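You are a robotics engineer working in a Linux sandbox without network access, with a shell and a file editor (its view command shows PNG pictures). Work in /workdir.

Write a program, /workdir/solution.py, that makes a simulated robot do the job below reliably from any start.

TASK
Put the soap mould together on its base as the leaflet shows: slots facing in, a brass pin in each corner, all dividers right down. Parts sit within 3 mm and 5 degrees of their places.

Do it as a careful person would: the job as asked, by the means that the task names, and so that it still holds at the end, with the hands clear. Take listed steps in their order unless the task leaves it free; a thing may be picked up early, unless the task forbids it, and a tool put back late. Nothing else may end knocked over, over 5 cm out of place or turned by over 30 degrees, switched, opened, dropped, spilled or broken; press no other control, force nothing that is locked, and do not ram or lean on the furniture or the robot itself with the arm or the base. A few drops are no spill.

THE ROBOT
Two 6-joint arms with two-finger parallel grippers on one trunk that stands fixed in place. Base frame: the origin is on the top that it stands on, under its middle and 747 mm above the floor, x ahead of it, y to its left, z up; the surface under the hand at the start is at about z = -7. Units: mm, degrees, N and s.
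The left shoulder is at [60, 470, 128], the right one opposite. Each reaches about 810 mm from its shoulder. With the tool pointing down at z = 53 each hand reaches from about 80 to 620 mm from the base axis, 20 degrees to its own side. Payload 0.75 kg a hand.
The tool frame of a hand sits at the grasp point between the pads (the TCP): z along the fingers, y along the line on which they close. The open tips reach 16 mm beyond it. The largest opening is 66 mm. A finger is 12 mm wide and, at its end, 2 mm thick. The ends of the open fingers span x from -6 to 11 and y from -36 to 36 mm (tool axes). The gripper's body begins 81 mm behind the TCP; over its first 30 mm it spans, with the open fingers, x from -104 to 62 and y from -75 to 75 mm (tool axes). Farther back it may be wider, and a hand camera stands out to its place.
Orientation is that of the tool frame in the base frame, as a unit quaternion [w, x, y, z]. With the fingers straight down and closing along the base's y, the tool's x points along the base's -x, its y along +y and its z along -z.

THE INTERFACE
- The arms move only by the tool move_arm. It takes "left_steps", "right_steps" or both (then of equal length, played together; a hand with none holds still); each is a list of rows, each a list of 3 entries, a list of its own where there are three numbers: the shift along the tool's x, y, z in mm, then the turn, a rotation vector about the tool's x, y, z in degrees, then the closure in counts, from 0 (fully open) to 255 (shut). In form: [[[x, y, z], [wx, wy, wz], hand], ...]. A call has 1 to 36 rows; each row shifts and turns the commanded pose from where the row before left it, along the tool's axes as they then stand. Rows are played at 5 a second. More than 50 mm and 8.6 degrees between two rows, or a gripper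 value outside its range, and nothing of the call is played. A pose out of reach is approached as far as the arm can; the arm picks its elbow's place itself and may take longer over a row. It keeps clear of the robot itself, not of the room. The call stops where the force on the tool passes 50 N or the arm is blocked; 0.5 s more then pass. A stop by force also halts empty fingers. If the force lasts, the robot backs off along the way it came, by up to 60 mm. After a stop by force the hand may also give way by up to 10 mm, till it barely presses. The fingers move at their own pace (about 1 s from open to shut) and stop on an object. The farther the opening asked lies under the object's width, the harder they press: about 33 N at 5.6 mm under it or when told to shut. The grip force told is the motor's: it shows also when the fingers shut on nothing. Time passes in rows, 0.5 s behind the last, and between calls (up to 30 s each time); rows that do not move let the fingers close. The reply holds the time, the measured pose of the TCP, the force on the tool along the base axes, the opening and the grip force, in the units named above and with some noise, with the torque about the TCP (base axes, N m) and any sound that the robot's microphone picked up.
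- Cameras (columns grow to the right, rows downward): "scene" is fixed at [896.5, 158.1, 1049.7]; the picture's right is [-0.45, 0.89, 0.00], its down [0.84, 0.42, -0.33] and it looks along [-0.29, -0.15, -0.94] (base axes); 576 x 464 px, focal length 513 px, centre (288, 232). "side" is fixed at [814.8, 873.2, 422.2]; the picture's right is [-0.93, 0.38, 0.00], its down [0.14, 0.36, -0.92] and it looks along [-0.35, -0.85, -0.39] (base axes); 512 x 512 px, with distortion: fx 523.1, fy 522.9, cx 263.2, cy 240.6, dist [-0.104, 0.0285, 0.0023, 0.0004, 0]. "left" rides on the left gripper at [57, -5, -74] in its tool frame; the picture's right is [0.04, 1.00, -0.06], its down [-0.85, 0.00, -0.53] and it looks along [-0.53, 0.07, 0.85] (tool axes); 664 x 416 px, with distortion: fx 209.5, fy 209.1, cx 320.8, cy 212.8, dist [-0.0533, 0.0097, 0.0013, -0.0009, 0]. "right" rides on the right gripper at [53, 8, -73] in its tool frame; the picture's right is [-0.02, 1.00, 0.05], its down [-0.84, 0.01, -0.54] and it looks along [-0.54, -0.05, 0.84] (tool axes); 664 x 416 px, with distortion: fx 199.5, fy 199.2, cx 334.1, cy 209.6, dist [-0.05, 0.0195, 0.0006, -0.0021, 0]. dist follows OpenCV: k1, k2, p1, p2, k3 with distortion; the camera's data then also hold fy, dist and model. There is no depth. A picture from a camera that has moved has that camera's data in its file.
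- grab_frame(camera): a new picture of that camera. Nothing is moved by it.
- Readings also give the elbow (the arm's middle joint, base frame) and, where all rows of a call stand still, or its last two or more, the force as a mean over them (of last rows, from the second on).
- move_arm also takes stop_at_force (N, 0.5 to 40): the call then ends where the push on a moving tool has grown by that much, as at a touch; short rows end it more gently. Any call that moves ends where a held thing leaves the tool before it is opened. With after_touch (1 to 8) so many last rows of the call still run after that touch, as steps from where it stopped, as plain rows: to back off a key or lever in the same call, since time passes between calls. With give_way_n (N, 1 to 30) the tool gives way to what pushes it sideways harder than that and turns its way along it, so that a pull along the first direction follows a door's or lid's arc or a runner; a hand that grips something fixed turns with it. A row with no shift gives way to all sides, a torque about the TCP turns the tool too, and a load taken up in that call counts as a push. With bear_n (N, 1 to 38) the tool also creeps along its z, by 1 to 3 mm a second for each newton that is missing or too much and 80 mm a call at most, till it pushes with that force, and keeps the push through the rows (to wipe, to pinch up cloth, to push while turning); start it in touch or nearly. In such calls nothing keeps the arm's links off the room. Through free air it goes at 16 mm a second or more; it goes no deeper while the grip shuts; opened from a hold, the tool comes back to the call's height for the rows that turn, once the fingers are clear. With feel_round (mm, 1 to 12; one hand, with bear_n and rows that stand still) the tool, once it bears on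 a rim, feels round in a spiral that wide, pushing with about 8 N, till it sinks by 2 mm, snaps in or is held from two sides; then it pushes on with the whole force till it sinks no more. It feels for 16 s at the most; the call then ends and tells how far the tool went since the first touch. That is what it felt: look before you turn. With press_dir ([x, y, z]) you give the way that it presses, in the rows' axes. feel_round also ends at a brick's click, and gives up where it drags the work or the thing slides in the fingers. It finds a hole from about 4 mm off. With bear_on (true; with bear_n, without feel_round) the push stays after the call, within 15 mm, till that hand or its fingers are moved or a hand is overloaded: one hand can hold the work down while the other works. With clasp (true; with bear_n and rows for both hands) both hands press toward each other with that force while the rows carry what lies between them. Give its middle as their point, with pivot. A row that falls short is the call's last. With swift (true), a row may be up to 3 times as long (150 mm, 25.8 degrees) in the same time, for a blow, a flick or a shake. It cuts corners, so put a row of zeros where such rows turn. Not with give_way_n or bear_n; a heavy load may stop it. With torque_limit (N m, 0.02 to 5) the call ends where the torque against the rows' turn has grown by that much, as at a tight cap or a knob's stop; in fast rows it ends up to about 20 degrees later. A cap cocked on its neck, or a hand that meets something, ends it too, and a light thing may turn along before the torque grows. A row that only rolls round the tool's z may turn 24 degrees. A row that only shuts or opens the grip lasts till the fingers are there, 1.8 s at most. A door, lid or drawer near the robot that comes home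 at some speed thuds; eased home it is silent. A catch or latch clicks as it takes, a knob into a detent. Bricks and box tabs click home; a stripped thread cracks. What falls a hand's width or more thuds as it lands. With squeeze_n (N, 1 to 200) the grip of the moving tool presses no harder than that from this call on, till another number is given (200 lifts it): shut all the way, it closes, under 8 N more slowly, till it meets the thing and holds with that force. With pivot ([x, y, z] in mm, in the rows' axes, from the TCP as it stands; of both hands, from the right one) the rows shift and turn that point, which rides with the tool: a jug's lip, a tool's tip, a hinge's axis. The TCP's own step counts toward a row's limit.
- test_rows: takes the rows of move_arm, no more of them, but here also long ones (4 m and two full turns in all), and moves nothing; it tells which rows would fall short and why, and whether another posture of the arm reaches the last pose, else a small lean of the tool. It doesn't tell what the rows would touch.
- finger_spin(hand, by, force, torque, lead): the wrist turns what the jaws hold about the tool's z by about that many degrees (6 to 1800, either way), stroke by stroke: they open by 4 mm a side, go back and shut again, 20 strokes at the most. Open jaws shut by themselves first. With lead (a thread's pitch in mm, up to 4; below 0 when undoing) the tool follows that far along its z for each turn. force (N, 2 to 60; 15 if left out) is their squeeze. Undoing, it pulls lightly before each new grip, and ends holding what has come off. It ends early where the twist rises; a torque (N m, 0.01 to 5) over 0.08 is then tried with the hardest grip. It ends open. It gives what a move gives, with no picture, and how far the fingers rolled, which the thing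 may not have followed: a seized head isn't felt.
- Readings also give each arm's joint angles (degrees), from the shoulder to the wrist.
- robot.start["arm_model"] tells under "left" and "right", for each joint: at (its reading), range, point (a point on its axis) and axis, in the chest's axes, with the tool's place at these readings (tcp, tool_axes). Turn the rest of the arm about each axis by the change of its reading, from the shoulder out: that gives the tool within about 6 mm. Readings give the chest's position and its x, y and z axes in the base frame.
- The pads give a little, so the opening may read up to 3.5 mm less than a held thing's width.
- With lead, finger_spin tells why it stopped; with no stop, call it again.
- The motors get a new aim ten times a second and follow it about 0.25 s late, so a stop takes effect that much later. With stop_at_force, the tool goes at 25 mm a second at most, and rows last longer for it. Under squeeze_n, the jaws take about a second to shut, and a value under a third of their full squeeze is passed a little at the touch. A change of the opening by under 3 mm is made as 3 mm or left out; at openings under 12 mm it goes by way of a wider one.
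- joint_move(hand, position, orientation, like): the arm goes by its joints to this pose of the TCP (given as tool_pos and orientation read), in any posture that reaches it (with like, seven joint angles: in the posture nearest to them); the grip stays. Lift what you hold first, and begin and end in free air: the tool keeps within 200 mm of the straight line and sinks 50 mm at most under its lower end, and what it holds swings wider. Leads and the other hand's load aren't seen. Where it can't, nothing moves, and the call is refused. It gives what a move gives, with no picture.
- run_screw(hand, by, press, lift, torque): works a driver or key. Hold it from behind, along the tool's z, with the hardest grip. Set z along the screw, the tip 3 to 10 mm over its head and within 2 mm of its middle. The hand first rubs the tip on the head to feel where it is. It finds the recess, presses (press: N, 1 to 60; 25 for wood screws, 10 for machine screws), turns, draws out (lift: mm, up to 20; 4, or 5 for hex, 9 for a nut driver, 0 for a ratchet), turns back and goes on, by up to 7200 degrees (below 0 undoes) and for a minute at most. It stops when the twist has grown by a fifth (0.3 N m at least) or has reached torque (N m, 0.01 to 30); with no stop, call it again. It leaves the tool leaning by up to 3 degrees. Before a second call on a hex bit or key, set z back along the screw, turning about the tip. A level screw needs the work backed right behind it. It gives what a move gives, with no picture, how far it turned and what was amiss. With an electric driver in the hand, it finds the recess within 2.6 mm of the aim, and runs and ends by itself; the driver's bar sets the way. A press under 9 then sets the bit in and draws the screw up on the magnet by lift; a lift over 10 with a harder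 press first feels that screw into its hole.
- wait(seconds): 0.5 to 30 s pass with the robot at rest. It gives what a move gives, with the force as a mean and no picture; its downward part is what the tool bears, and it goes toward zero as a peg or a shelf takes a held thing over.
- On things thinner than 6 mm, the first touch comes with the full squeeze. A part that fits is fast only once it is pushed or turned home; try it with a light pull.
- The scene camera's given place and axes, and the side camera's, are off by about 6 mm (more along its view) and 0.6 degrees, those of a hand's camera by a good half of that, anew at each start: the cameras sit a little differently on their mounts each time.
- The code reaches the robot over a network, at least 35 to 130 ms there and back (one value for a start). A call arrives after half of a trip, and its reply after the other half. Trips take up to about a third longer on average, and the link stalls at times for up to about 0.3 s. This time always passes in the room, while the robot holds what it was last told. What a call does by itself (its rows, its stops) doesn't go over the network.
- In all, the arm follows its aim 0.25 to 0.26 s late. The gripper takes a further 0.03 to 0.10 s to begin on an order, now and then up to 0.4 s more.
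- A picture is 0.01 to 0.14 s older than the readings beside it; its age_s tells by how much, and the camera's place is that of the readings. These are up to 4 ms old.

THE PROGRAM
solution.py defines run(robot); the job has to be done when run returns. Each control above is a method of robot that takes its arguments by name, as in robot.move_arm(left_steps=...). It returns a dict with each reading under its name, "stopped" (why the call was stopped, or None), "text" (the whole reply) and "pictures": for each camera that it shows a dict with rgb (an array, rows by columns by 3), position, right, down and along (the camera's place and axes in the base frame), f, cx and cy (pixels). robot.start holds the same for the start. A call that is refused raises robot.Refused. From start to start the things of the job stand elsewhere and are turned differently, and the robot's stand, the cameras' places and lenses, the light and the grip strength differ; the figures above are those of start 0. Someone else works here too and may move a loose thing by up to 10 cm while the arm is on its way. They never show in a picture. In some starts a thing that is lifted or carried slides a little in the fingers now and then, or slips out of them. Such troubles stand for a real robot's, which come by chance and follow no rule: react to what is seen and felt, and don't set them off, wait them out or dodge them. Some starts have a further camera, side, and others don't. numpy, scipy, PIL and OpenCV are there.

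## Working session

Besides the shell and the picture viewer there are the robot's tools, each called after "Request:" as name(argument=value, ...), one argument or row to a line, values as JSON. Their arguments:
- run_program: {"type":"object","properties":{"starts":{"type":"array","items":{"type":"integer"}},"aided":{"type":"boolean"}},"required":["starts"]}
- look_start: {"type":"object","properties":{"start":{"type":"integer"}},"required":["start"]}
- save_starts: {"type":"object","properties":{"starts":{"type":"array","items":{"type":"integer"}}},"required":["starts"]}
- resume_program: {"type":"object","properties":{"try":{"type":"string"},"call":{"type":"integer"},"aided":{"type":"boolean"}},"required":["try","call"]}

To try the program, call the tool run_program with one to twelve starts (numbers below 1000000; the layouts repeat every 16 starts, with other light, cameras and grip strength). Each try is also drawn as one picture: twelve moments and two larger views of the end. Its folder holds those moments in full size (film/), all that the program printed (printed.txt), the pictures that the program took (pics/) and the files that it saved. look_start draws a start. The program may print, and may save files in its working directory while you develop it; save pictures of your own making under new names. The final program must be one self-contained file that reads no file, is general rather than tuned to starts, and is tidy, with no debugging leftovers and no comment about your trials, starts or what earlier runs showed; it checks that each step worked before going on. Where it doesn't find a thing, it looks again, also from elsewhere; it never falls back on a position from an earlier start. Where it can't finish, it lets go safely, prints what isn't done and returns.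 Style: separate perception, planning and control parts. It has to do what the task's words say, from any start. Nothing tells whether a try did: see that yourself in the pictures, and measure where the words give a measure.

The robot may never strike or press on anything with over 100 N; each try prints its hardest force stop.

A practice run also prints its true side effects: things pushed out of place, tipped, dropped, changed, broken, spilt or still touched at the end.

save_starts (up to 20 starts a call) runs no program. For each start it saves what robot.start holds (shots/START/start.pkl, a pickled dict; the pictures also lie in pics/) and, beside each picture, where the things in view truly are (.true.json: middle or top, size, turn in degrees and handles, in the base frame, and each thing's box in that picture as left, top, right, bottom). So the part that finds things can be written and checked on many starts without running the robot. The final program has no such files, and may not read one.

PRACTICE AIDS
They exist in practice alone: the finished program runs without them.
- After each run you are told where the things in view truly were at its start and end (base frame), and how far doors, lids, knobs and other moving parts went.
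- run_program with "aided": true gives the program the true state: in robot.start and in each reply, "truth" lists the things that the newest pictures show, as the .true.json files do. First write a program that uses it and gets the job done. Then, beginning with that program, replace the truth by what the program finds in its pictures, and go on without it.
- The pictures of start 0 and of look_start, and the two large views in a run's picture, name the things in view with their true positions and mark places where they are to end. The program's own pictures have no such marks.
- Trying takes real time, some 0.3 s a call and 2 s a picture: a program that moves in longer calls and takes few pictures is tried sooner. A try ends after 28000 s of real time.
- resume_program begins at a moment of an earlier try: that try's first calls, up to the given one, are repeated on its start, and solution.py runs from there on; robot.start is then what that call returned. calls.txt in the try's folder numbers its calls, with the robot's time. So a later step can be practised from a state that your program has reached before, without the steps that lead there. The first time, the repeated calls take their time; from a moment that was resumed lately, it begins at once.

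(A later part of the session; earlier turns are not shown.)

View /workdir/v/a.png

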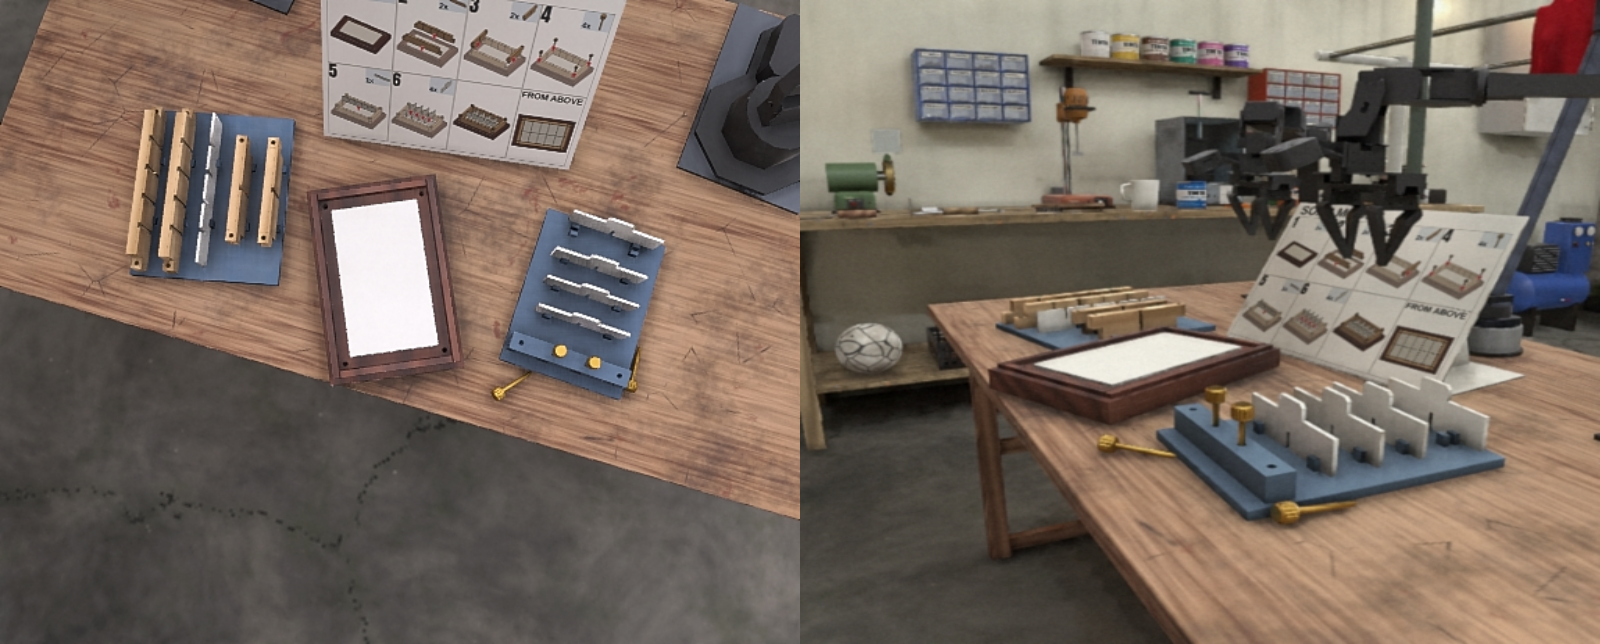

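```bash
cd /workdir; wc -l src/*.py; cat build.py; ls; ls runs | tail -20; df -h . | tail -1
```

```text
   210 src/a_geometry.py
   214 src/b_models.py
   361 src/c_vision.py
   128 src/d_calibration.py
   367 src/e_finding.py
   173 src/f_world.py
   177 src/f_world2.py
   209 src/g_planning.py
   485 src/g_planning2.py
   195 src/h_control.py
   174 src/h_control2.py
   205 src/i_skills.py
   265 src/j_job.py
  3163 total
import glob,sys
# build.py [extra files]: concatenates src/*.py (+ dev add-ons) into solution.py; lib.py always holds the plain program
plain='\n'.join(open(f).read() for f in sorted(glob.glob('/workdir/src/*.py')))
open('/workdir/dev/lib.py','w').write(plain)
open('/workdir/solution.py','w').write('\n'.join([plain]+[open(f).read() for f in sys.argv[1:]]))
__pycache__
build.py
crop.py
dev
ed.py
mont.py
pics
runs
shots
solution.py
src
src_016
src_028
start0
tr.py
v
027_start53
027_start54
027_start57
027_start58
027_start61
027_start75
028_start49
028_start52
028_start55
028_start60
028_start63
028_start66
028_start69
028_start91
029_start16
029_start19
029_start23
029_start24
029_start28
029_start31
/dev/vda        252G   14G   68G  17% /
```

```bash
cd /workdir; cat src/g_planning.py
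```

```text
# ======================================================================================================
# Planning: reach, obstacles, routes and viewpoints
# ======================================================================================================

ARM_RADIUS = 35
JOINT_RANGE = np.array([(-150, 150), (-90, 64), (33, 158), (-165, 165), (13, 120), (-168, 168)])


def strain(joints):
    """Zero for an easy posture, rising toward the joints' limits and infinite beyond them."""
    room = np.minimum(joints - JOINT_RANGE[:, 0], JOINT_RANGE[:, 1] - joints)
    return np.where((room < 0).any(-1), np.inf, (np.clip(1 - room / 12, 0, 1) ** 2).sum(-1))


def reach(arm, tools, lift, terrain):
    """The strain of working at these tool poses and of rising straight from them, with the arm clear of things."""
    low, high = arm.linkage.joints(tools), arm.linkage.joints(shift(z=lift) @ tools)
    costs = np.where(np.abs(high - low).max(-1) < 50, (strain(low) + strain(high)) / 2, np.inf)
    room = terrain.headroom(underside(arm, low[np.isfinite(costs)]), ARM_RADIUS)
    costs[np.isfinite(costs)] += np.where(room < 0, np.inf, np.clip(1 - room / 20, 0, 1))
    return costs


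@cache
def hand_points(width):
    """Points on a hand: dense ones on the fingers, sparse ones on the rest."""
    fingers = whole_fingers(width)
    fine, coarse = skin(fingers, 3.0), skin(fingers, 7.0)
    return np.vstack([fine[fine[:, 2] > -14], coarse[coarse[:, 2] <= -14]]), skin(palm_solids(), 16.0)


def underside(arm, joints):
    """Points under the upper arm and the forearm."""
    places = np.stack([f[..., :3, 3] for f in arm.linkage.frames(joints)[1:4]], -2)
    return np.concatenate(np.linspace(places[..., :2, :], places[..., 1:, :], 12)[3:], -2) - ARM_RADIUS * UP


def slices(corners, count):
    """A solid cut across into so many."""
    return [np.vstack(pair) for pair in itertools.pairwise(np.linspace(*np.split(corners, 2), count + 1))]


class Terrain:
    """How high the obstacles reach over each square millimetre of the table."""

    CORNER, SIZE = np.array([-50, -800]), np.array([950, 1600])
    TRUNK = Node('trunk', np.eye(4), Shape([box((-60, 40), (-200, 200), (0, 900), BLACK)]))

    def __init__(self, table, bodies):
        self.table = table
        self.maps = {0: np.full(self.SIZE[::-1], table, np.float32)}
        solids = [piece for body in (self.TRUNK, *bodies) for corners in body.shape.solids
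                  for piece in slices(apply(body.pose, corners), 6 if body.kind == PIN else 1)]
        for corners in sorted(solids, key=lambda c: c[:, 2].max()):
            outline = cv2.convexHull(((corners[:, :2] - self.CORNER) * 16).astype(np.int32))
            cv2.fillConvexPoly(self.maps[0], outline, float(max(corners[:, 2].max(), table)), shift=4)

    def headroom(self, points, margin):
        """The least height of each set of points over the obstacles within a margin of them."""
        if margin not in self.maps:
            disc = cv2.getStructuringElement(cv2.MORPH_ELLIPSE, (2 * margin + 1, 2 * margin + 1))
            self.maps[margin] = cv2.dilate(self.maps[0], disc)
        cells = np.clip(points[..., :2] - self.CORNER + 0.5, 0, self.SIZE - 1).astype(int)
        return (points[..., 2] - self.maps[margin][cells[..., 1], cells[..., 0]]).min(-1)

    def crowding(self, tools, width, opening):
        """Zero where a hand has room to come down and shut, more where it is tight, infinite where not."""
        fingers, palm = (apply(tools, points) for points in hand_points(round(opening)))
        shut = apply(tools, fingertip_shape(round(width + 2)).corners)
        touching = np.maximum(-self.headroom(fingers, 0), 0)
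        blocked = (touching > 3.5) | (self.headroom(shut, 0) < -0.7) | (self.headroom(palm, 7) < 4)
        tight = (touching / 4 + sum(0.4 * (self.headroom(fingers, margin) < -2) for margin in (1, 2, 4))
                 + 0.5 * (self.headroom(palm, 15) < 12))
        return np.where(blocked, np.inf, tight)


def surroundings(world, *ignored):
    return Terrain(world.table, [body for body in world.bodies if body not in ignored])


def swept_points(arm, joints):
    """Points on the arm, its hand and what it holds."""
    points = [p[::3] for p in hand_points(FULL_OPENING)] + [hand_points(0)[0][::9]]
    if arm.load is not None:
        points.append(apply(arm.load.local, arm.load.shape.edge_points[0][::8]))
    line = underside(arm, joints)
    sides = ARM_RADIUS * np.array([(0, 0, 0), (1, 0, 0), (-1, 0, 0), (0, 1, 0), (0, -1, 0)])
    return np.concatenate([apply(arm.linkage.tool(joints), np.vstack(points)), *(line + side for side in sides)], -2)


def raised(arm, joints, level):
    """The posture with hand and load above a level, drawn in as far as the arm's length requires."""
    tool = shift(z=max(0, level - swept_points(arm, joints)[:, 2].min())) @ arm.linkage.tool(joints)
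    wrist = arm.linkage.wrist(tool)
    excess = max(0, length(wrist[:2]) - np.sqrt(max(595 ** 2 - wrist[2] ** 2, 0)))
    found = arm.linkage.joints(shift(*(-excess * unit(wrist[:2]))) @ tool)
    return np.clip(joints + np.clip(wrap(found - joints), -50, 50), *JOINT_RANGE.T)


def balls(arm, joints):
    """Centres and radii of balls that cover an arm and its hand."""
    frames = arm.linkage.frames(joints)
    forearm = np.moveaxis(np.linspace(frames[2][..., :3, 3], frames[3][..., :3, 3], 7), 0, -2)
    return np.concatenate([apply(frames[5], HAND_BALLS[:, :3]), forearm], -2), np.r_[HAND_BALLS[:, 3], [42] * 7]


def loaded_balls(arm, joints):
    """Balls that also cover what the hand holds."""
    centres, radii = balls(arm, joints)
    if arm.load is None:
        return centres, radii
    load = apply(arm.linkage.tool(joints) @ arm.load.local, arm.load.shape.edge_points[0][::12])
    return np.concatenate([centres, load], -2), np.r_[radii, [4] * load.shape[-2]]


def gap(first, second):
    """The least distance between two sets of balls."""
    (a, r), (b, s) = first, second
    return (length(a[..., :, None, :] - b[..., None, :, :]) - r[:, None] - s).min((-1, -2))


def route(arm, goal, terrain, other):
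    """Postures that lead to a tool pose, over all obstacles and past the other arm's balls; and the room left."""
    start, end = arm.joints, arm.linkage.joints(goal)
    best, most = None, -np.inf
    for level in (0, 120, 160, 200, 250, 310):
        a, b = (raised(arm, joints, terrain.table + level) for joints in (start, end))
        across = np.linspace(a, b, 40)
        whole = np.vstack([np.linspace(start, a, 6), across, np.linspace(b, end, 6)])
        room = min(terrain.headroom(swept_points(arm, across), 15).min(),
                   gap(loaded_balls(arm, whole), other).min() + 5)
        if room > most + 3:
            best, most = [a, b, end], room
        if room > min(25, 5 + np.abs(end - start).max()):
            break
    return best, most


def parked(arm):
    return move(arm.linkage.shoulder) @ turn('z', 35 * arm.outward) @ shift(260, 0, 70) @ POINTING_DOWN


def overlooks(arm):
    """Poses high over the table, for looking before anything on it is known."""
    swings = turn('z', np.array([-15, -55]) * arm.outward)
    return move(arm.linkage.shoulder) @ swings @ shift(300, 0, 215) @ POINTING_DOWN


def viewpoints(arm, target, terrain, distances, slants, dip=22):
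    """Tool poses, well clear of everything, whose camera sees a target above the fingertips."""
    distance, slant, bearing, roll = combinations(distances, slants, np.arange(0, 360, 20), np.arange(0, 360, 30))
    cameras = (move(target) @ turn('z', bearing) @ turn('y', slant) @ shift(z=distance) @ turn('z', roll)
               @ POINTING_DOWN @ turn('x', -dip))
    tools = cameras @ inverse(arm.mount)
    joints = arm.linkage.joints(tools)
    sight = np.moveaxis(np.linspace(target, cameras[:, :3, 3], 16), 0, 1)
    easy = (strain(joints) < 0.6) & (terrain.headroom(sight[:, 7:], 15) > -15)
    tools, joints = tools[easy], joints[easy]
    return tools[terrain.headroom(swept_points(arm, joints), 25) > 22]


def varied(arm, tools, traits, count):
    """So many of these poses, as unlike in their traits as can be, in a short tour."""
    chosen = [int(length(traits - np.median(traits, 0)).argmin())] if len(tools) else []
    while len(chosen) < min(count, len(tools)):
        chosen.append(int(length(traits[:, None] - traits[chosen]).min(1).argmax()))
    return sorted(tools[chosen], key=lambda tool: arm.linkage.joints(tool)[5] * np.sign(1e-3 - arm.joints[5]))


def calibration_poses(arm, target, terrain, count):
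    """Views of a target in postures that differ in every joint."""
    for distance, slants in ((235, (0, 15, 30, 42)), (320, (15, 30, 42, 52))):
        tools = viewpoints(arm, target, terrain, [distance], slants)
        if len(tools) > 6 * count:
            break
    return varied(arm, tools, arm.linkage.joints(tools) * (2, 2, 1.5, 1, 1.5, 0.5), count)


def search_poses(arm, target, terrain, count):
    """Views of a target from several sides, as steep as the arm's reach allows."""
    for distance, slants in ((220, (0, 12, 24)), (240, (12, 24, 36)), (300, (24, 36, 48)), (400, (36, 48, 58))):
        tools = viewpoints(arm, target, terrain, [distance], slants)
        if len(tools) > 12 * count:
            break
    return varied(arm, tools, np.hstack([(tools @ arm.mount)[:, :3, 3], 20 * tools[:, :3, 1]]), count)


def lookouts(watcher, worker, poses, points, terrain, bearing):
    """Poses, the best first, for watching points of a held part while it goes through these poses.

    The bearing is counted from the line on which the holding hand closes.
    """
    part, points = worker.load, apply(poses[0], points)
    target = points.mean(0) + 12 * UP
    tools = viewpoints(watcher, target, terrain, (150, 190, 240, 300, 380), (30, 42, 54, 66), 14)
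    joints, eyes = watcher.linkage.joints(tools), (tools @ watcher.mount)[:, :3, 3]
    working = [loaded_balls(worker, worker.linkage.joints(pose @ inverse(part.local))) for pose in poses]
    room = np.min([gap(balls(watcher, joints), other) for other in working], 0)
    centres, radii = (a[:len(HAND_BALLS) + 7] for a in working[0])
    sight = points - eyes[:, None]
    offsets = centres - eyes[:, None, None]
    along = np.minimum(np.sum(offsets * unit(sight)[:, :, None], -1), length(sight)[..., None])
    hidden = (length(offsets - along[..., None] * unit(sight)[:, :, None]) < radii + 8).any(-1).mean(-1)
    askew = angle_between((eyes - target)[:, :2], worker.tool.pose[:2, 1]) - bearing
    slant, roll = angle_between(eyes - target, UP), np.abs(joints[:, 5] - watcher.joints[5])
    costs = (length(eyes - target) / 110 + 1.6 * np.sin(np.radians(askew)) ** 2 + 3 * hidden + strain(joints)
             + ((slant - 55) / 30) ** 2 + (slant > 60) * (part.kind in DIVIDERS) + roll / 400)
    return [tools[k] for k in np.argsort(costs) if room[k] > 35]
```

```bash
cd /workdir; cat src/g_planning2.py
```

```text
# ======================================================================================================
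# Planning: which hand takes which part how, and where it changes hands
# ======================================================================================================

HANDOVER_COST, DETOUR_COST = 1.6, 2.5
BACK_OFF = 60.0


def pinch(x, z, lean, flip, shallow=0.0):
    """The tool's pose in a part's frame, with the pads on its two faces at x and z."""
    return shift(x, 0, z) @ turn('y', lean) @ turn('z', flip) @ POINTING_DOWN @ move(-PAD - shallow * UP)


def symmetries(kind):
    return turn('z', np.arange(0, 360, 10) if kind == PIN else [0, 180] if kind in DIVIDERS else [0])


def opening_for(width, slack):
    return np.minimum(width + slack, FULL_OPENING)


def slack_for(kind, width):
    """How much wider than a grasp the fingers come down."""
    return 8.0 if kind == PIN or width > EDGEWISE else 14.0


def resemblance(poses, pose):
    return np.exp(-length((poses - pose)[..., :3, :] / (0.5, 0.5, 0.5, 10)).sum(-1) / 2)


def backed_off(grasps, distance=BACK_OFF):
    """Grasp poses drawn back from the part, along the fingers and somewhat more across the part."""
    return move(-distance * unit(grasps[..., :3, 2] * (0.5, 1, 1))) @ grasps


@dataclass
class Grasps:
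    """Ways to hold a part: tool poses in its frame, widths, costs, and extra costs for seating it so."""

    poses: np.ndarray
    widths: np.ndarray
    costs: np.ndarray
    seating: np.ndarray

    def __getitem__(self, index):
        return Grasps(self.poses[index], self.widths[index], self.costs[index], self.seating[index])

    def clash(self, other):
        """For each pair of grasps, the cost of two hands having them at once."""
        mine, theirs = (apply(g.poses, HAND_BALLS[:, :3]).astype(np.float32) for g in (self, other))
        room = np.array([gap((hand, HAND_BALLS[:, 3]), (theirs, HAND_BALLS[:, 3])) for hand in mine])
        return np.where(room < 14, np.inf, np.clip(1 - room / 40, 0, 1))


def grasp_families(kind, scale):
    """Groups of grasps: poses, the width, the cost and the cost of seating."""
    def sweep(low, high, step=10):
        leans = np.arange(low, high + 1, step)
        return combinations(np.unique(np.r_[leans, -leans]), (0, 180))

    def mirrored(places):
        return sorted({(k * x * scale, z * scale, cost) for x, z, cost in places for k in (1, -1)})

    if kind == PIN:
        lean, flip = sweep(0, 120)
        blind = np.interp(lean * np.where(flip, -1, 1), (-80, -70, 10, 20, 50, 60), (2.5, 0, 0, 0.4, 0.4, 0))
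        for shallow in (0, 3):
            yield (pinch(0, HEAD_MIDDLE * scale, lean, flip, shallow), 2 * HEAD_RADIUS * scale, 0.2 * shallow,
                   (lean / 70) ** 2 + blind)
            for z in (14, 28, 42):
                yield pinch(0, z * scale, *sweep(60, 165, 15), shallow + 0.5), 5.6 * scale, 0.2 + 0.1 * shallow, np.inf
        endwise = pinch(0, HEAD_MIDDLE * scale, 90, np.array([90, 270]), 7.1 + 2.8 * scale)
        yield endwise, (PIN_TOP - PIN_NECK) * scale, 1.5, np.inf
        return
    _, half, top = np.multiply(SLABS[kind], scale)
    spots = {LONG_WALL: [(0, 31, 0), (45, 31, 0.6)], SHORT_WALL: [(13, 31, 0), (42, 31, 0.5)],
             LONG_DIVIDER: [(0, 29, 0), (45, 29, 0.4), (88, 29, 1.3)],
             CROSS_DIVIDER: [(0, 48, 0), (38, 31, 0.6)]}[kind]
    lean, flip = sweep(0, 60)
    for x, z, cost in mirrored(spots):
        yield pinch(x, z, lean, flip), 2 * half, cost, (lean / 70) ** 2
    spots = [(28, 0, 0.3), (43, 0, 0.6), (60, 0, 1.2)] if kind == CROSS_DIVIDER else spots
    ways = [(90, 0), (-90, 0)] if kind in WALLS else [(90, 5), (90, 1), (75, 0), (105, 0)]
    for (x, _, cost), (roll, shallow) in itertools.product(mirrored(spots), ways):
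        edgewise = pinch(x, 0, *sweep(0, 66 if kind in WALLS else 44, 22), shallow)
        yield shift(z=top / 2) @ turn('x', roll) @ edgewise, top, 1 + cost + shallow / 8 + (roll % 90 > 0) / 2, np.inf


def all_grasps(kind, world):
    """The grasps in which the hand touches the part with its pads alone."""
    rows = [(poses, *(np.broadcast_to(value, len(poses)) for value in rest))
            for poses, *rest in grasp_families(kind, world.scale)]
    grasps = Grasps(*(np.concatenate(column) for column in zip(*rows)))
    room = np.array([[world.shapes[kind].distance(apply(pose, points)).min() for points in hand_points(round(w + 5))]
                     for pose, w in zip(grasps.poses, grasps.widths)])
    return grasps[(room > (1, 8)).all(1)]


def approach_costs(arm, tools, widths, slack, terrain, lift):
    """The cost of coming straight down to each of these tool poses, with the fingers so much wider."""
    costs = reach(arm, tools, lift, terrain) + np.where(tools[..., 2, 2] < -0.25, 0, np.inf)
    for width in np.unique(widths):
        chosen = np.isfinite(costs) & (widths == width)
        opening = opening_for(width, np.broadcast_to(slack, widths.shape)[widths == width][0])
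        costs[chosen] += in_batches(partial(terrain.crowding, width=width, opening=opening), tools[chosen], 200)
    return costs


class Transfers:
    """The ways in which one kind of part can get from where it lies into its seats."""

    def __init__(self, kind, world, arms):
        self.kind, self.world, self.arms = kind, world, arms
        self.grasps, self.turns = all_grasps(kind, world), symmetries(kind)
        self.lift, self.overshoot = ENTRY[kind] * world.scale + 14, shift(z=-6 * (kind in DIVIDERS))
        x, z, yaw, pitch, roll = combinations((390, 450), (170, 220), np.arange(0, 360, 20),
                                              (-70, -35, 0, 35, 70), (-90, -45, 0, 45, 90))
        self.meetings = (shift(x, 0, world.table + z) @ turn('z', yaw) @ turn('y', pitch) @ turn('x', roll)
                         @ move(-world.shapes[kind].centre))
        self.meeting_costs = z / 1000 + (kind != PIN) * ((pitch / 100) ** 2 + (roll / 150) ** 2)
        self.skyline = Terrain(world.table + 95, world.of_kind(LEAFLET))
        self.offers = [self.offer_costs(arm, self.grasps) for arm in arms]
        chances = np.exp(-10 * self.offers[0]).T @ np.exp(-10 * self.offers[1])
        with np.errstate(divide='ignore'):
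            passing = HANDOVER_COST + self.grasps.clash(self.grasps) - np.minimum(np.log(chances) / 10, 0)
        self.passing = [passing, passing.T]

    def offer_costs(self, arm, grasps):
        """For each meeting place and grasp, the cost of a hand being there and backing off."""
        def at(meetings):
            near, far = (arm.linkage.joints(meetings[:, None] @ g) for g in (grasps.poses, backed_off(grasps.poses)))
            costs = strain(near) + strain(far) + np.where(np.abs(near - far).max(-1) < 30, 0, np.inf)
            easy = np.isfinite(costs)
            centres, radii = balls(arm, near[easy])
            costs[easy] += np.where(self.skyline.headroom(centres - np.outer(radii, UP), 45) > 10, 0, np.inf)
            return costs

        return in_batches(at, self.meetings, 100) + self.meeting_costs[:, None] / 2

    def showing_place(self, arm):
        """The tool pose in which a hand turns the side of what it holds toward the other arm; or None."""
        held = replace(arm.grasp, poses=inverse(arm.load.local))[None]
        tools, watcher = self.meetings @ held.poses, self.arms[1 - self.arms.index(arm)]
        toward = unit((watcher.linkage.shoulder - tools[:, :3, 3]) * (1, 1, 0))
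        costs = self.offer_costs(arm, held)[:, 0] - 3 * np.abs(np.sum(tools[:, :3, 1] * toward, 1))
        return tools[costs.argmin()] if np.isfinite(costs.min()) else None

    def pick_costs(self, arm, part, terrain):
        """For each of the part's symmetries and each grasp, the cost of picking it up."""
        tools = part.pose @ self.turns[:, None] @ self.grasps.poses
        slant = angle_between(tools[..., :3, 2], -UP)
        askew = np.abs(90 - angle_between(tools[..., :3, 1], UP))
        slack = [slack_for(self.kind, width) for width in self.grasps.widths]
        costs = approach_costs(arm, tools, self.grasps.widths, slack, terrain, 35)
        return costs + self.grasps.costs + (slant / 80) ** 2 + (askew / 35) ** 2

    def seat_costs(self, arm, grasps, seats, terrain):
        """For each seat, symmetry and grasp, the cost of putting the part in."""
        places = np.array([seat.pose for seat in seats])
        tools = self.overshoot @ places[:, None, None] @ self.turns[:, None] @ grasps.poses
        able = np.isfinite(grasps.seating)
        costs = np.full(tools.shape[:3], np.inf)
        costs[..., able] = approach_costs(arm, tools[:, :, able], grasps.widths[able], 8, terrain, self.lift)
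        return 1.5 * costs + grasps.seating

    def to_go(self, final):
        """For each hand and grasp, the least cost up to the end, by way of up to three handovers."""
        costs = final
        for _ in range(3):
            costs = [np.minimum(final[k], (self.passing[k] + self.grasps.costs + costs[1 - k]).min(1)) for k in (0, 1)]
        return costs

    def to_hold(self, part, terrain):
        """For each hand and grasp, the least cost of coming to hold a part so."""
        picked = costs = [self.pick_costs(arm, part, terrain).min(0) for arm in self.arms]
        for _ in range(2):
            costs = [np.minimum(picked[k], (self.passing[k] + costs[1 - k]).min(1) + self.grasps.costs) for k in (0, 1)]
        return costs

    def remaining(self, seats, given_up=()):
        """The costs up to the end and the obstacles. A grasp that barely does, or was given up before, costs more."""
        terrain, final = surroundings(self.world, *self.world.loose(self.kind), *[seat.occupant for seat in seats]), []
        for arm in self.arms:
            costs = np.sort(self.seat_costs(arm, self.grasps, seats, terrain), 1)
            doubt = sum(2 * resemblance(self.grasps.poses, pose) for holder, pose in given_up if holder is arm)
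            final.append(np.minimum(costs[:, 2 if self.kind == PIN else 0], costs[:, 0] + 3).min(0) + doubt)
        return self.to_go(final), terrain

    def laying_costs(self):
        """For each grasp, the cost of leaving the part on the table."""
        if self.kind != PIN:
            return np.minimum(self.grasps.seating, 3)
        slant = np.abs(angle_between(self.grasps.poses[:, :3, 2], UP) - 90)
        return np.where(slant < 45, (slant / 45) ** 2, np.inf)

    def best_pick(self, parts, seats, obstacles=None):
        """The cheapest way to pick up one of these parts for one of these seats, or for putting it down again."""
        onward = self.remaining(seats)[0] if seats else [self.laying_costs()] * 2
        options = []
        for part in parts:
            terrain = Terrain(self.world.table, [body for body in obstacles or self.world.bodies if body is not part])
            for arm, rest in zip(self.arms, onward):
                costs = self.pick_costs(arm, part, terrain) + rest
                for failed in part.failed_picks:
                    costs += 1.5 * resemblance(part.pose @ self.turns[:, None] @ self.grasps.poses, failed)
                k, g = np.unravel_index(costs.argmin(), costs.shape)
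                options.append(Pick(costs[k, g], arm, part, self.turns[k], self.grasps[g]))
        return min(options, key=lambda option: option.cost)

    def next_move(self, arm, seats):
        """What to do with the part in a hand: seat it, or pass it to the other hand."""
        other = 1 - self.arms.index(arm)
        held = replace(arm.grasp, poses=inverse(arm.load.local))[None]
        onward, terrain = self.remaining(seats, arm.load.given_up)
        direct = np.min([self.seat_costs(arm, replace(held, poses=shift(z=short) @ held.poses), seats, terrain)[..., 0]
                         + short / 3 for short in (0, 2.5)], 0)
        passing = (self.offer_costs(arm, held) + self.offers[other] + held.clash(self.grasps)
                   + HANDOVER_COST + self.grasps.costs + onward[other])
        for index in np.argsort(passing, axis=None)[:60]:
            m, g = np.unravel_index(index, passing.shape)
            if passing[m, g] >= direct.min():
                break
            taker, grasp = self.arms[other], self.grasps[g]
            giving = arm.linkage.joints(self.meetings[m] @ held.poses[0])
            taking = taker.linkage.joints(self.meetings[m] @ grasp.poses)
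            waiting = self.meetings[m] @ backed_off(grasp.poses)
            if (gap(balls(arm, giving), balls(taker, taking)) > 13
                    and route(taker, waiting, terrain, loaded_balls(arm, giving))[1] > 15):
                return Handover(arm, taker, self.meetings[m], grasp)
        s, k = np.unravel_index(direct.argmin(), direct.shape)
        return Seating(arm, seats[s], self.turns[k]) if np.isfinite(direct[s, k]) else None


Pick = namedtuple('Pick', 'cost arm part turn grasp')
Handover = namedtuple('Handover', 'giver taker meeting grasp')
Seating = namedtuple('Seating', 'arm seat turn')


def next_pick(world, transfers, kind):
    """The pick that does most for a kind of part: of one for its seat or a better place, or of what is in its way."""
    parts, seats = world.loose(kind), world.free_seats(kind)
    for choice, limit in ((list(filter(world.precarious, parts)), 3 * DETOUR_COST), (parts, DETOUR_COST)):
        if choice and (plan := transfers[kind].best_pick(choice, seats)).cost < limit:
            return plan
    options = [(plan.cost, plan)]
    for part in [part for part in parts if part.moves < 2]:
        plan = transfers[kind].best_pick([part], [])
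        options.append((plan.cost + DETOUR_COST + HANDOVER_COST + 3 * (kind != PIN), plan))
    clearing = [transfers[slab.kind].best_pick([slab], []) for slab in world.loose(*SLABS) if slab.kind != kind]
    clearing = {plan.part: plan for plan in clearing if np.isfinite(plan.cost) and plan.part.moves < 2}
    unhindered = transfers[kind].best_pick(parts, seats, [body for body in world.bodies if body not in clearing])
    hand = apply(unhindered.part.pose @ unhindered.turn @ unhindered.grasp.poses, HAND_BALLS[:, :3])
    for slab, plan in clearing.items():
        room = np.min(slab.shape.distance(apply(inverse(slab.pose), hand)) - HAND_BALLS[:, 3])
        if room < 25:
            options.append((unhindered.cost + DETOUR_COST + 1 + plan.cost / 10 + room / 20, plan))
    return min(options, key=lambda option: option[0])[1]


def walled_in(world, base_pose):
    """The obstacles that will be there once the walls stand on the base in this pose."""
    return world.of_kind(WALL_BOARD, PIN_BOARD, LEAFLET) + [Node(BASE, base_pose, world.base.shape)] + [
        Node(seat.kind, base_pose @ seat.local, world.shapes[seat.kind]) for seat in world.seats if seat.kind in WALLS]


def early_pick(world, transfer, base_pose):
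    """The pick of a pin that the walls would put out of reach, if there is one."""
    for pin in [pin for pin in world.loose(PIN) if not pin.moves and not leaning(pin, 1)]:
        now, later = (transfer.best_pick([pin], [], bodies) for bodies in (world.bodies, walled_in(world, base_pose)))
        if now.cost + DETOUR_COST < later.cost:
            return now
    return None


def touches_on(point):
    """Tool poses that set the shut fingertips down on a point, and the cost of leaning so."""
    lean, bearing, roll = combinations((0, 12, 24, 36, 48), np.arange(0, 360, 20), (90, 270))
    return (move(point) @ turn('z', bearing) @ turn('y', lean) @ turn('z', roll - bearing) @ POINTING_DOWN
            @ shift(-PAD[0], 0, -FINGERTIP)), lean / 30


def pushing_place(seat, arms):
    """An arm, the seat and the tool's pose on the part, for pressing it down near its higher end; or None."""
    part, world = seat.occupant, seat.world
    half, _, top = SLABS.get(seat.kind, (0, 0, PIN_TOP))
    touches, leans = touches_on(np.multiply((np.sign(part.pose[2, 0]) * min(half, 45), 0, top), world.scale))
    terrain = surroundings(world, part)
    costs = [approach_costs(arm, part.pose @ touches, 0 * leans, 0, terrain, 35) + leans for arm in arms]
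    a, k = np.unravel_index(np.argmin(costs), np.shape(costs))
    return (arms[a], seat, touches[k]) if np.isfinite(costs[a][k]) else None


def free_pulls(part, world, terrain):
    """The shifts that a lying part can make without running into anything or leaving the stretch worked on."""
    bearing, distance = combinations(heading(part.pose) + np.arange(0, 360, 15), (20, 45, 80, 120, 160))
    pulls = turn('z', bearing)[:, :3, 0] * distance[:, None]
    points = apply(part.pose, part.shape.edge_points[0][::3]) + 3 * UP
    room = terrain.headroom(points + np.linspace(0, 1, 12)[:, None, None] * pulls[:, None, None], 0)
    return pulls[(room.min(1) > np.minimum(room[:, 0] - 1, 0)) & (world.outside(part.centre + pulls) < 30)]


def nudge_plan(part, world, transfer):
    """An arm, a lying part, a touch on it and the pull that takes it to where it can be picked up; or None."""
    terrain, seats, options = surroundings(world, part), world.free_seats(part.kind), []
    others = [body for body in world.bodies if body is not part]
    touches, leans = touches_on(apply(part.pose, 22 * UP) + part.shape.high[1] * UP)
    pulls = free_pulls(part, world, terrain)
    for pull in pulls[::1 + len(pulls) // 24]:
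        picking = transfer.best_pick([Body(part.kind, move(pull) @ part.pose, part.shape)], seats, others).cost
        for arm in transfer.arms:
            costs = sum(approach_costs(arm, move(k * pull) @ touches, 0 * leans, 0, terrain, 35) for k in (0, 0.5, 1))
            k = np.argmin(costs + leans)
            options.append((costs[k] + leans[k] + min(picking, 12) + length(pull) / 120, arm, part, touches[k], pull))
    cost, *best = min(options, key=lambda option: option[0], default=[np.inf])
    return best if np.isfinite(cost) else None


def resting_poses(part, scale):
    """How a held part can be left on a level face at the origin: the best way first, and last just as it hangs."""
    corners = apply(POINTING_DOWN @ part.local, part.shape.corners)
    foot = np.r_[corners[:, :2].mean(0), min(corners[:, 2].min(), -FINGERTIP)]
    hanging = turn('z', [0, 180]) @ move(-foot) @ POINTING_DOWN @ part.local
    if part.kind == PIN:
        lying = shift(-PIN_TOP / 2 * scale, 0, 2.4 * scale) @ turn('y', 83)
        return [lying @ turn('z', np.arange(0, 360, 30)), hanging]
    upright, flat = postures(part.kind, scale)
    return [upright.poses, flat.poses[0] @ turn('z', [0, 180]), hanging]


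def free_spot(arm, world, transfer):
    """A clear place on the table, between the things and the robot, for leaving the held part on; or None."""
    part = arm.load
    obstacles = [body for body in world.of_kind(*SEATS) if body is not part] + walled_in(world, world.base.pose)
    terrain = Terrain(world.table, obstacles)
    x, y, yaw = combinations(np.arange(220, 700, 20), np.arange(-650, 650, 20), np.arange(0, 360, 30))
    spots = shift(x, y, world.table) @ turn('z', yaw)
    feet = apply(spots, np.outer(np.linspace(-0.5, 0.5, 9), (np.max(part.shape.high - part.shape.low), 0, 0)) + UP)
    outside = world.outside(feet).max(1)
    from_robot = np.min([length(feet - foot).min(1) for foot in (*SHOULDERS, np.zeros(3))], 0)
    costs = outside.clip(0) / 60 + sum(0.4 * (terrain.headroom(feet, margin) < 0) for margin in (45, 60))
    for pin in world.loose(PIN):
        costs += np.clip(2 - length(feet - pin.centre).min(1) / 60, 0, 2)
    clear = (outside < 70) & (from_robot > 170) & (terrain.headroom(feet, 32) > 0)
    for rests in resting_poses(part, world.scale):
        poses = (spots[clear, None] @ rests).reshape(-1, 4, 4)
        tools, widths = poses @ inverse(part.local), np.full(len(poses), arm.grasp.widths)
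        total = np.repeat(costs[clear], len(rests)) + approach_costs(arm, tools, widths, 14, terrain, 50)
        total += np.abs(tools[:, 2, 1]) + 2 * (terrain.headroom(apply(tools, HAND_BALLS[7:, :3]), 60) < 0)
        if np.isfinite(total).any():
            good = distinct(np.repeat(spots[clear], len(rests), 0), total.min() + 1 - total, 8, 30)
            choices = [Body(part.kind, pose, part.shape) for pose in poses[good]]
            return transfer.best_pick(choices, world.free_seats(part.kind), obstacles).part.pose
    return None


# ======================================================================================================
# Planning: drawing the base and the pin board into reach
# ======================================================================================================

MOST_SHIFT, MOST_TURN, GYRATION = 40.0, 22.0, 120.0
Drag = namedtuple('Drag', 'arm stand grasp width poses')


def dragged(pose, grasps, pulls):
    """The poses that a thing on the table runs through when a point of it is pulled along a straight line."""
    poses = [np.broadcast_to(pose, grasps.shape)]
    for _ in range(5):
        lever = np.cross(UP, (poses[-1] @ grasps - poses[-1])[:, :3, 3])
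        swing = np.sum(lever * pulls / 5, 1) / (GYRATION ** 2 + length(lever) ** 2)
        poses.append(move(pulls / 5 - lever * swing[:, None]) @ poses[-1] @ turn('z', np.degrees(swing)))
    return np.stack(poses[1:], 1)


def has_room(stand, poses, terrain, margin):
    """Whether the base or a board is clear of other things in each of these poses."""
    edges = stand.shape.edge_points[0]
    footprint = edges[edges[:, 2] < stand.shape.low[2] + 3][::3]
    return in_batches(lambda batch: terrain.headroom(apply(batch, footprint), margin) > 0, poses, 200)


def board_drag(world, arms):
    """The drag, by a pair of its clips, that brings the pin board's far end closest to an arm; or None."""
    board, scale = world.pin_board, world.scale
    arm = min(arms, key=lambda arm: length(arm.linkage.shoulder - board.centre))
    x, y, lean, flip, bearing, share = combinations(*CLIPS, (-20, 0, 20), (0, 180), range(120, 241, 15), (0.6, 0.8, 1))
    grasps, width = shift(x * scale, y * scale) @ turn('z', 90) @ pinch(0, 10, lean, flip), 16 * scale
    paths = dragged(board.pose, grasps, (board.pose @ turn('z', bearing))[:, :3, 0] * share[:, None] * MOST_SHIFT)
    ends, others = paths[:, -1], surroundings(world, board, *world.on_board, *world.of_kind(PIN))
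    costs = (approach_costs(arm, board.pose @ grasps, np.full(len(x), width), 11, surroundings(world, board), 30)
             + reach(arm, ends @ grasps, 30, others) + np.where(has_room(board, ends, others, 3), 0, np.inf)
             + length(apply(ends, PIN_STOCK.mean(0)) - arm.linkage.shoulder) / 8 + np.abs(lean) / 50 + x / 100)
    k = costs.argmin()
    return Drag(arm, board, grasps[k], width, paths[k]) if np.isfinite(costs[k]) and not board.moves else None


class BaseMover:
    """Finds the pose, close to the base's own, in which the seats are easiest to reach, and drags toward it."""

    OUT_OF_REACH = 25.0

    def __init__(self, world, arms, transfers, home):
        self.world, self.arms, self.home = world, arms, home
        self.terrain = surroundings(world, *world.mould, *[arm.load for arm in arms])
        self.options, built = [], world.mould
        for transfer in transfers:
            seats = world.free_seats(transfer.kind)
            self.options += [self.seat_options(transfer, seat, holding, Terrain(world.table, built))
                             for holding in [self.holding_costs(transfer)] for seat in seats]
            built += [Node(seat.kind, seat.pose, world.shapes[seat.kind]) for seat in seats]
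        for self.most_shift in (MOST_SHIFT, 75.0, 120.0):
            self.target = self.best_pose()
            if self.seat_costs(self.target[None]).max(initial=0) < self.OUT_OF_REACH:
                break

    def holding_costs(self, transfer):
        parts = self.world.loose(transfer.kind)
        costs = [transfer.to_hold(part, surroundings(self.world, *parts)) for part in parts]
        return np.min(costs + [np.full((2, len(transfer.grasps.poses)), 6)], 0)

    @staticmethod
    def seat_options(transfer, seat, holding, terrain):
        """The tool poses, in the base's frame, that fill a seat, their costs for each arm, and the lift."""
        able = np.isfinite(transfer.grasps.seating)
        grasps, turns = transfer.grasps[able], transfer.turns[::3 if seat.kind == PIN else 1]
        tools = seat.local @ turns[:, None] @ grasps.poses
        width = grasps.widths[0]
        crowding = terrain.crowding(transfer.overshoot @ seat.world.base.pose @ tools, width, width + 8)
        costs = 1.5 * crowding + grasps.seating + holding[:, None, able]
        return tools[np.isfinite(crowding)], costs[:, np.isfinite(crowding)], transfer.lift

    def seat_costs(self, poses):
        """For each free seat and each pose of the base, the cost of filling the seat."""
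        return np.reshape([[(1.5 * reach(arm, poses[:, None] @ tools, lift, self.terrain) + cost).min(
            1, initial=self.OUT_OF_REACH) for arm, cost in zip(self.arms, costs)]
            for tools, costs, lift in self.options], (-1, 2, len(poses))).min(1)

    def costs(self, poses):
        return in_batches(lambda batch: self.seat_costs(batch).sum(0), poses, 40)

    def distance(self, poses, pose):
        turned = np.radians(wrap(heading(poses) - heading(pose)))
        return np.hypot(length((poses - pose)[..., :2, 3]), GYRATION * turned)

    def excess(self, poses):
        """How much of the allowed shift or turn is used up."""
        return np.maximum(length((poses - self.home)[..., :2, 3]) / self.most_shift,
                          np.abs(wrap(heading(poses) - heading(self.home))) / MOST_TURN)

    def clear(self, poses, margin):
        return has_room(self.world.base, poses, self.terrain, margin)

    def best_pose(self):
        steps = np.linspace(-0.97, 0.97, 9)
        x, y, yaw = combinations(steps * self.most_shift, steps * self.most_shift, steps * MOST_TURN)
        poses = shift(x, y) @ self.home @ turn('z', yaw)
        poses = poses[(self.excess(poses) <= 1) & (x <= 10) & (self.clear(poses, 8) | (self.excess(poses) < 0.01))]
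        nearness = np.exp(-(self.distance(poses[:, None], poses) / 11) ** 2)
        return poses[(nearness @ self.costs(poses) / nearness.sum(1) + self.distance(poses, self.home) / 60).argmin()]

    def good_enough(self):
        now, best = self.costs(np.array([self.world.base.pose, self.target]))
        return self.excess(self.world.base.pose) < 1.08 and now < best + 2.5

    def next_drag(self):
        """The drag, by the base's rim, that comes closest to the target; or None."""
        base, scale = self.world.base.pose, self.world.scale
        side, along, lean, flip = combinations(range(4), np.linspace(-1, 1, 9), (-35, -20, 0, 20, 35), (0, 180))
        grasps = (turn('z', 90 * side) @ shift(0, np.where(side % 2, 135.5, 88.5) * scale)
                  @ pinch(along * np.where(side % 2, 66, 115) * scale, 7 + np.abs(lean) / 25, lean, flip))
        best, least = None, self.distance(base, self.target) - 2
        terrain = surroundings(self.world, self.world.base, *[arm.load for arm in self.arms])
        for arm in [arm for arm in self.arms if not arm.load]:
            costs = 8 * approach_costs(arm, base @ grasps, np.full(len(grasps), 11), 11, terrain, 30)
            g, x, y = combinations(np.flatnonzero(np.isfinite(costs)), *[np.arange(-15, 16, 7.5)] * 2)
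            paths = dragged(base, grasps[g], (self.target @ grasps[g] - base @ grasps[g])[:, :3, 3] * (1, 1, 0)
                            + np.c_[x, y, 0 * x])
            ends = paths[:, -1]
            costs = (costs[g] + np.abs(lean[g]) / 12 + 8 * reach(arm, ends @ grasps[g], 30, self.terrain)
                     + self.distance(ends, self.target) + 60 * np.maximum(self.excess(ends) - 1, 0)
                     + 3 * np.sum(~self.clear(paths, 2), 1))
            if costs.min(initial=np.inf) < least:
                k = costs.argmin()
                least, best = costs[k], Drag(arm, self.world.base, grasps[g[k]], 10 * scale, paths[k])
        return best
```

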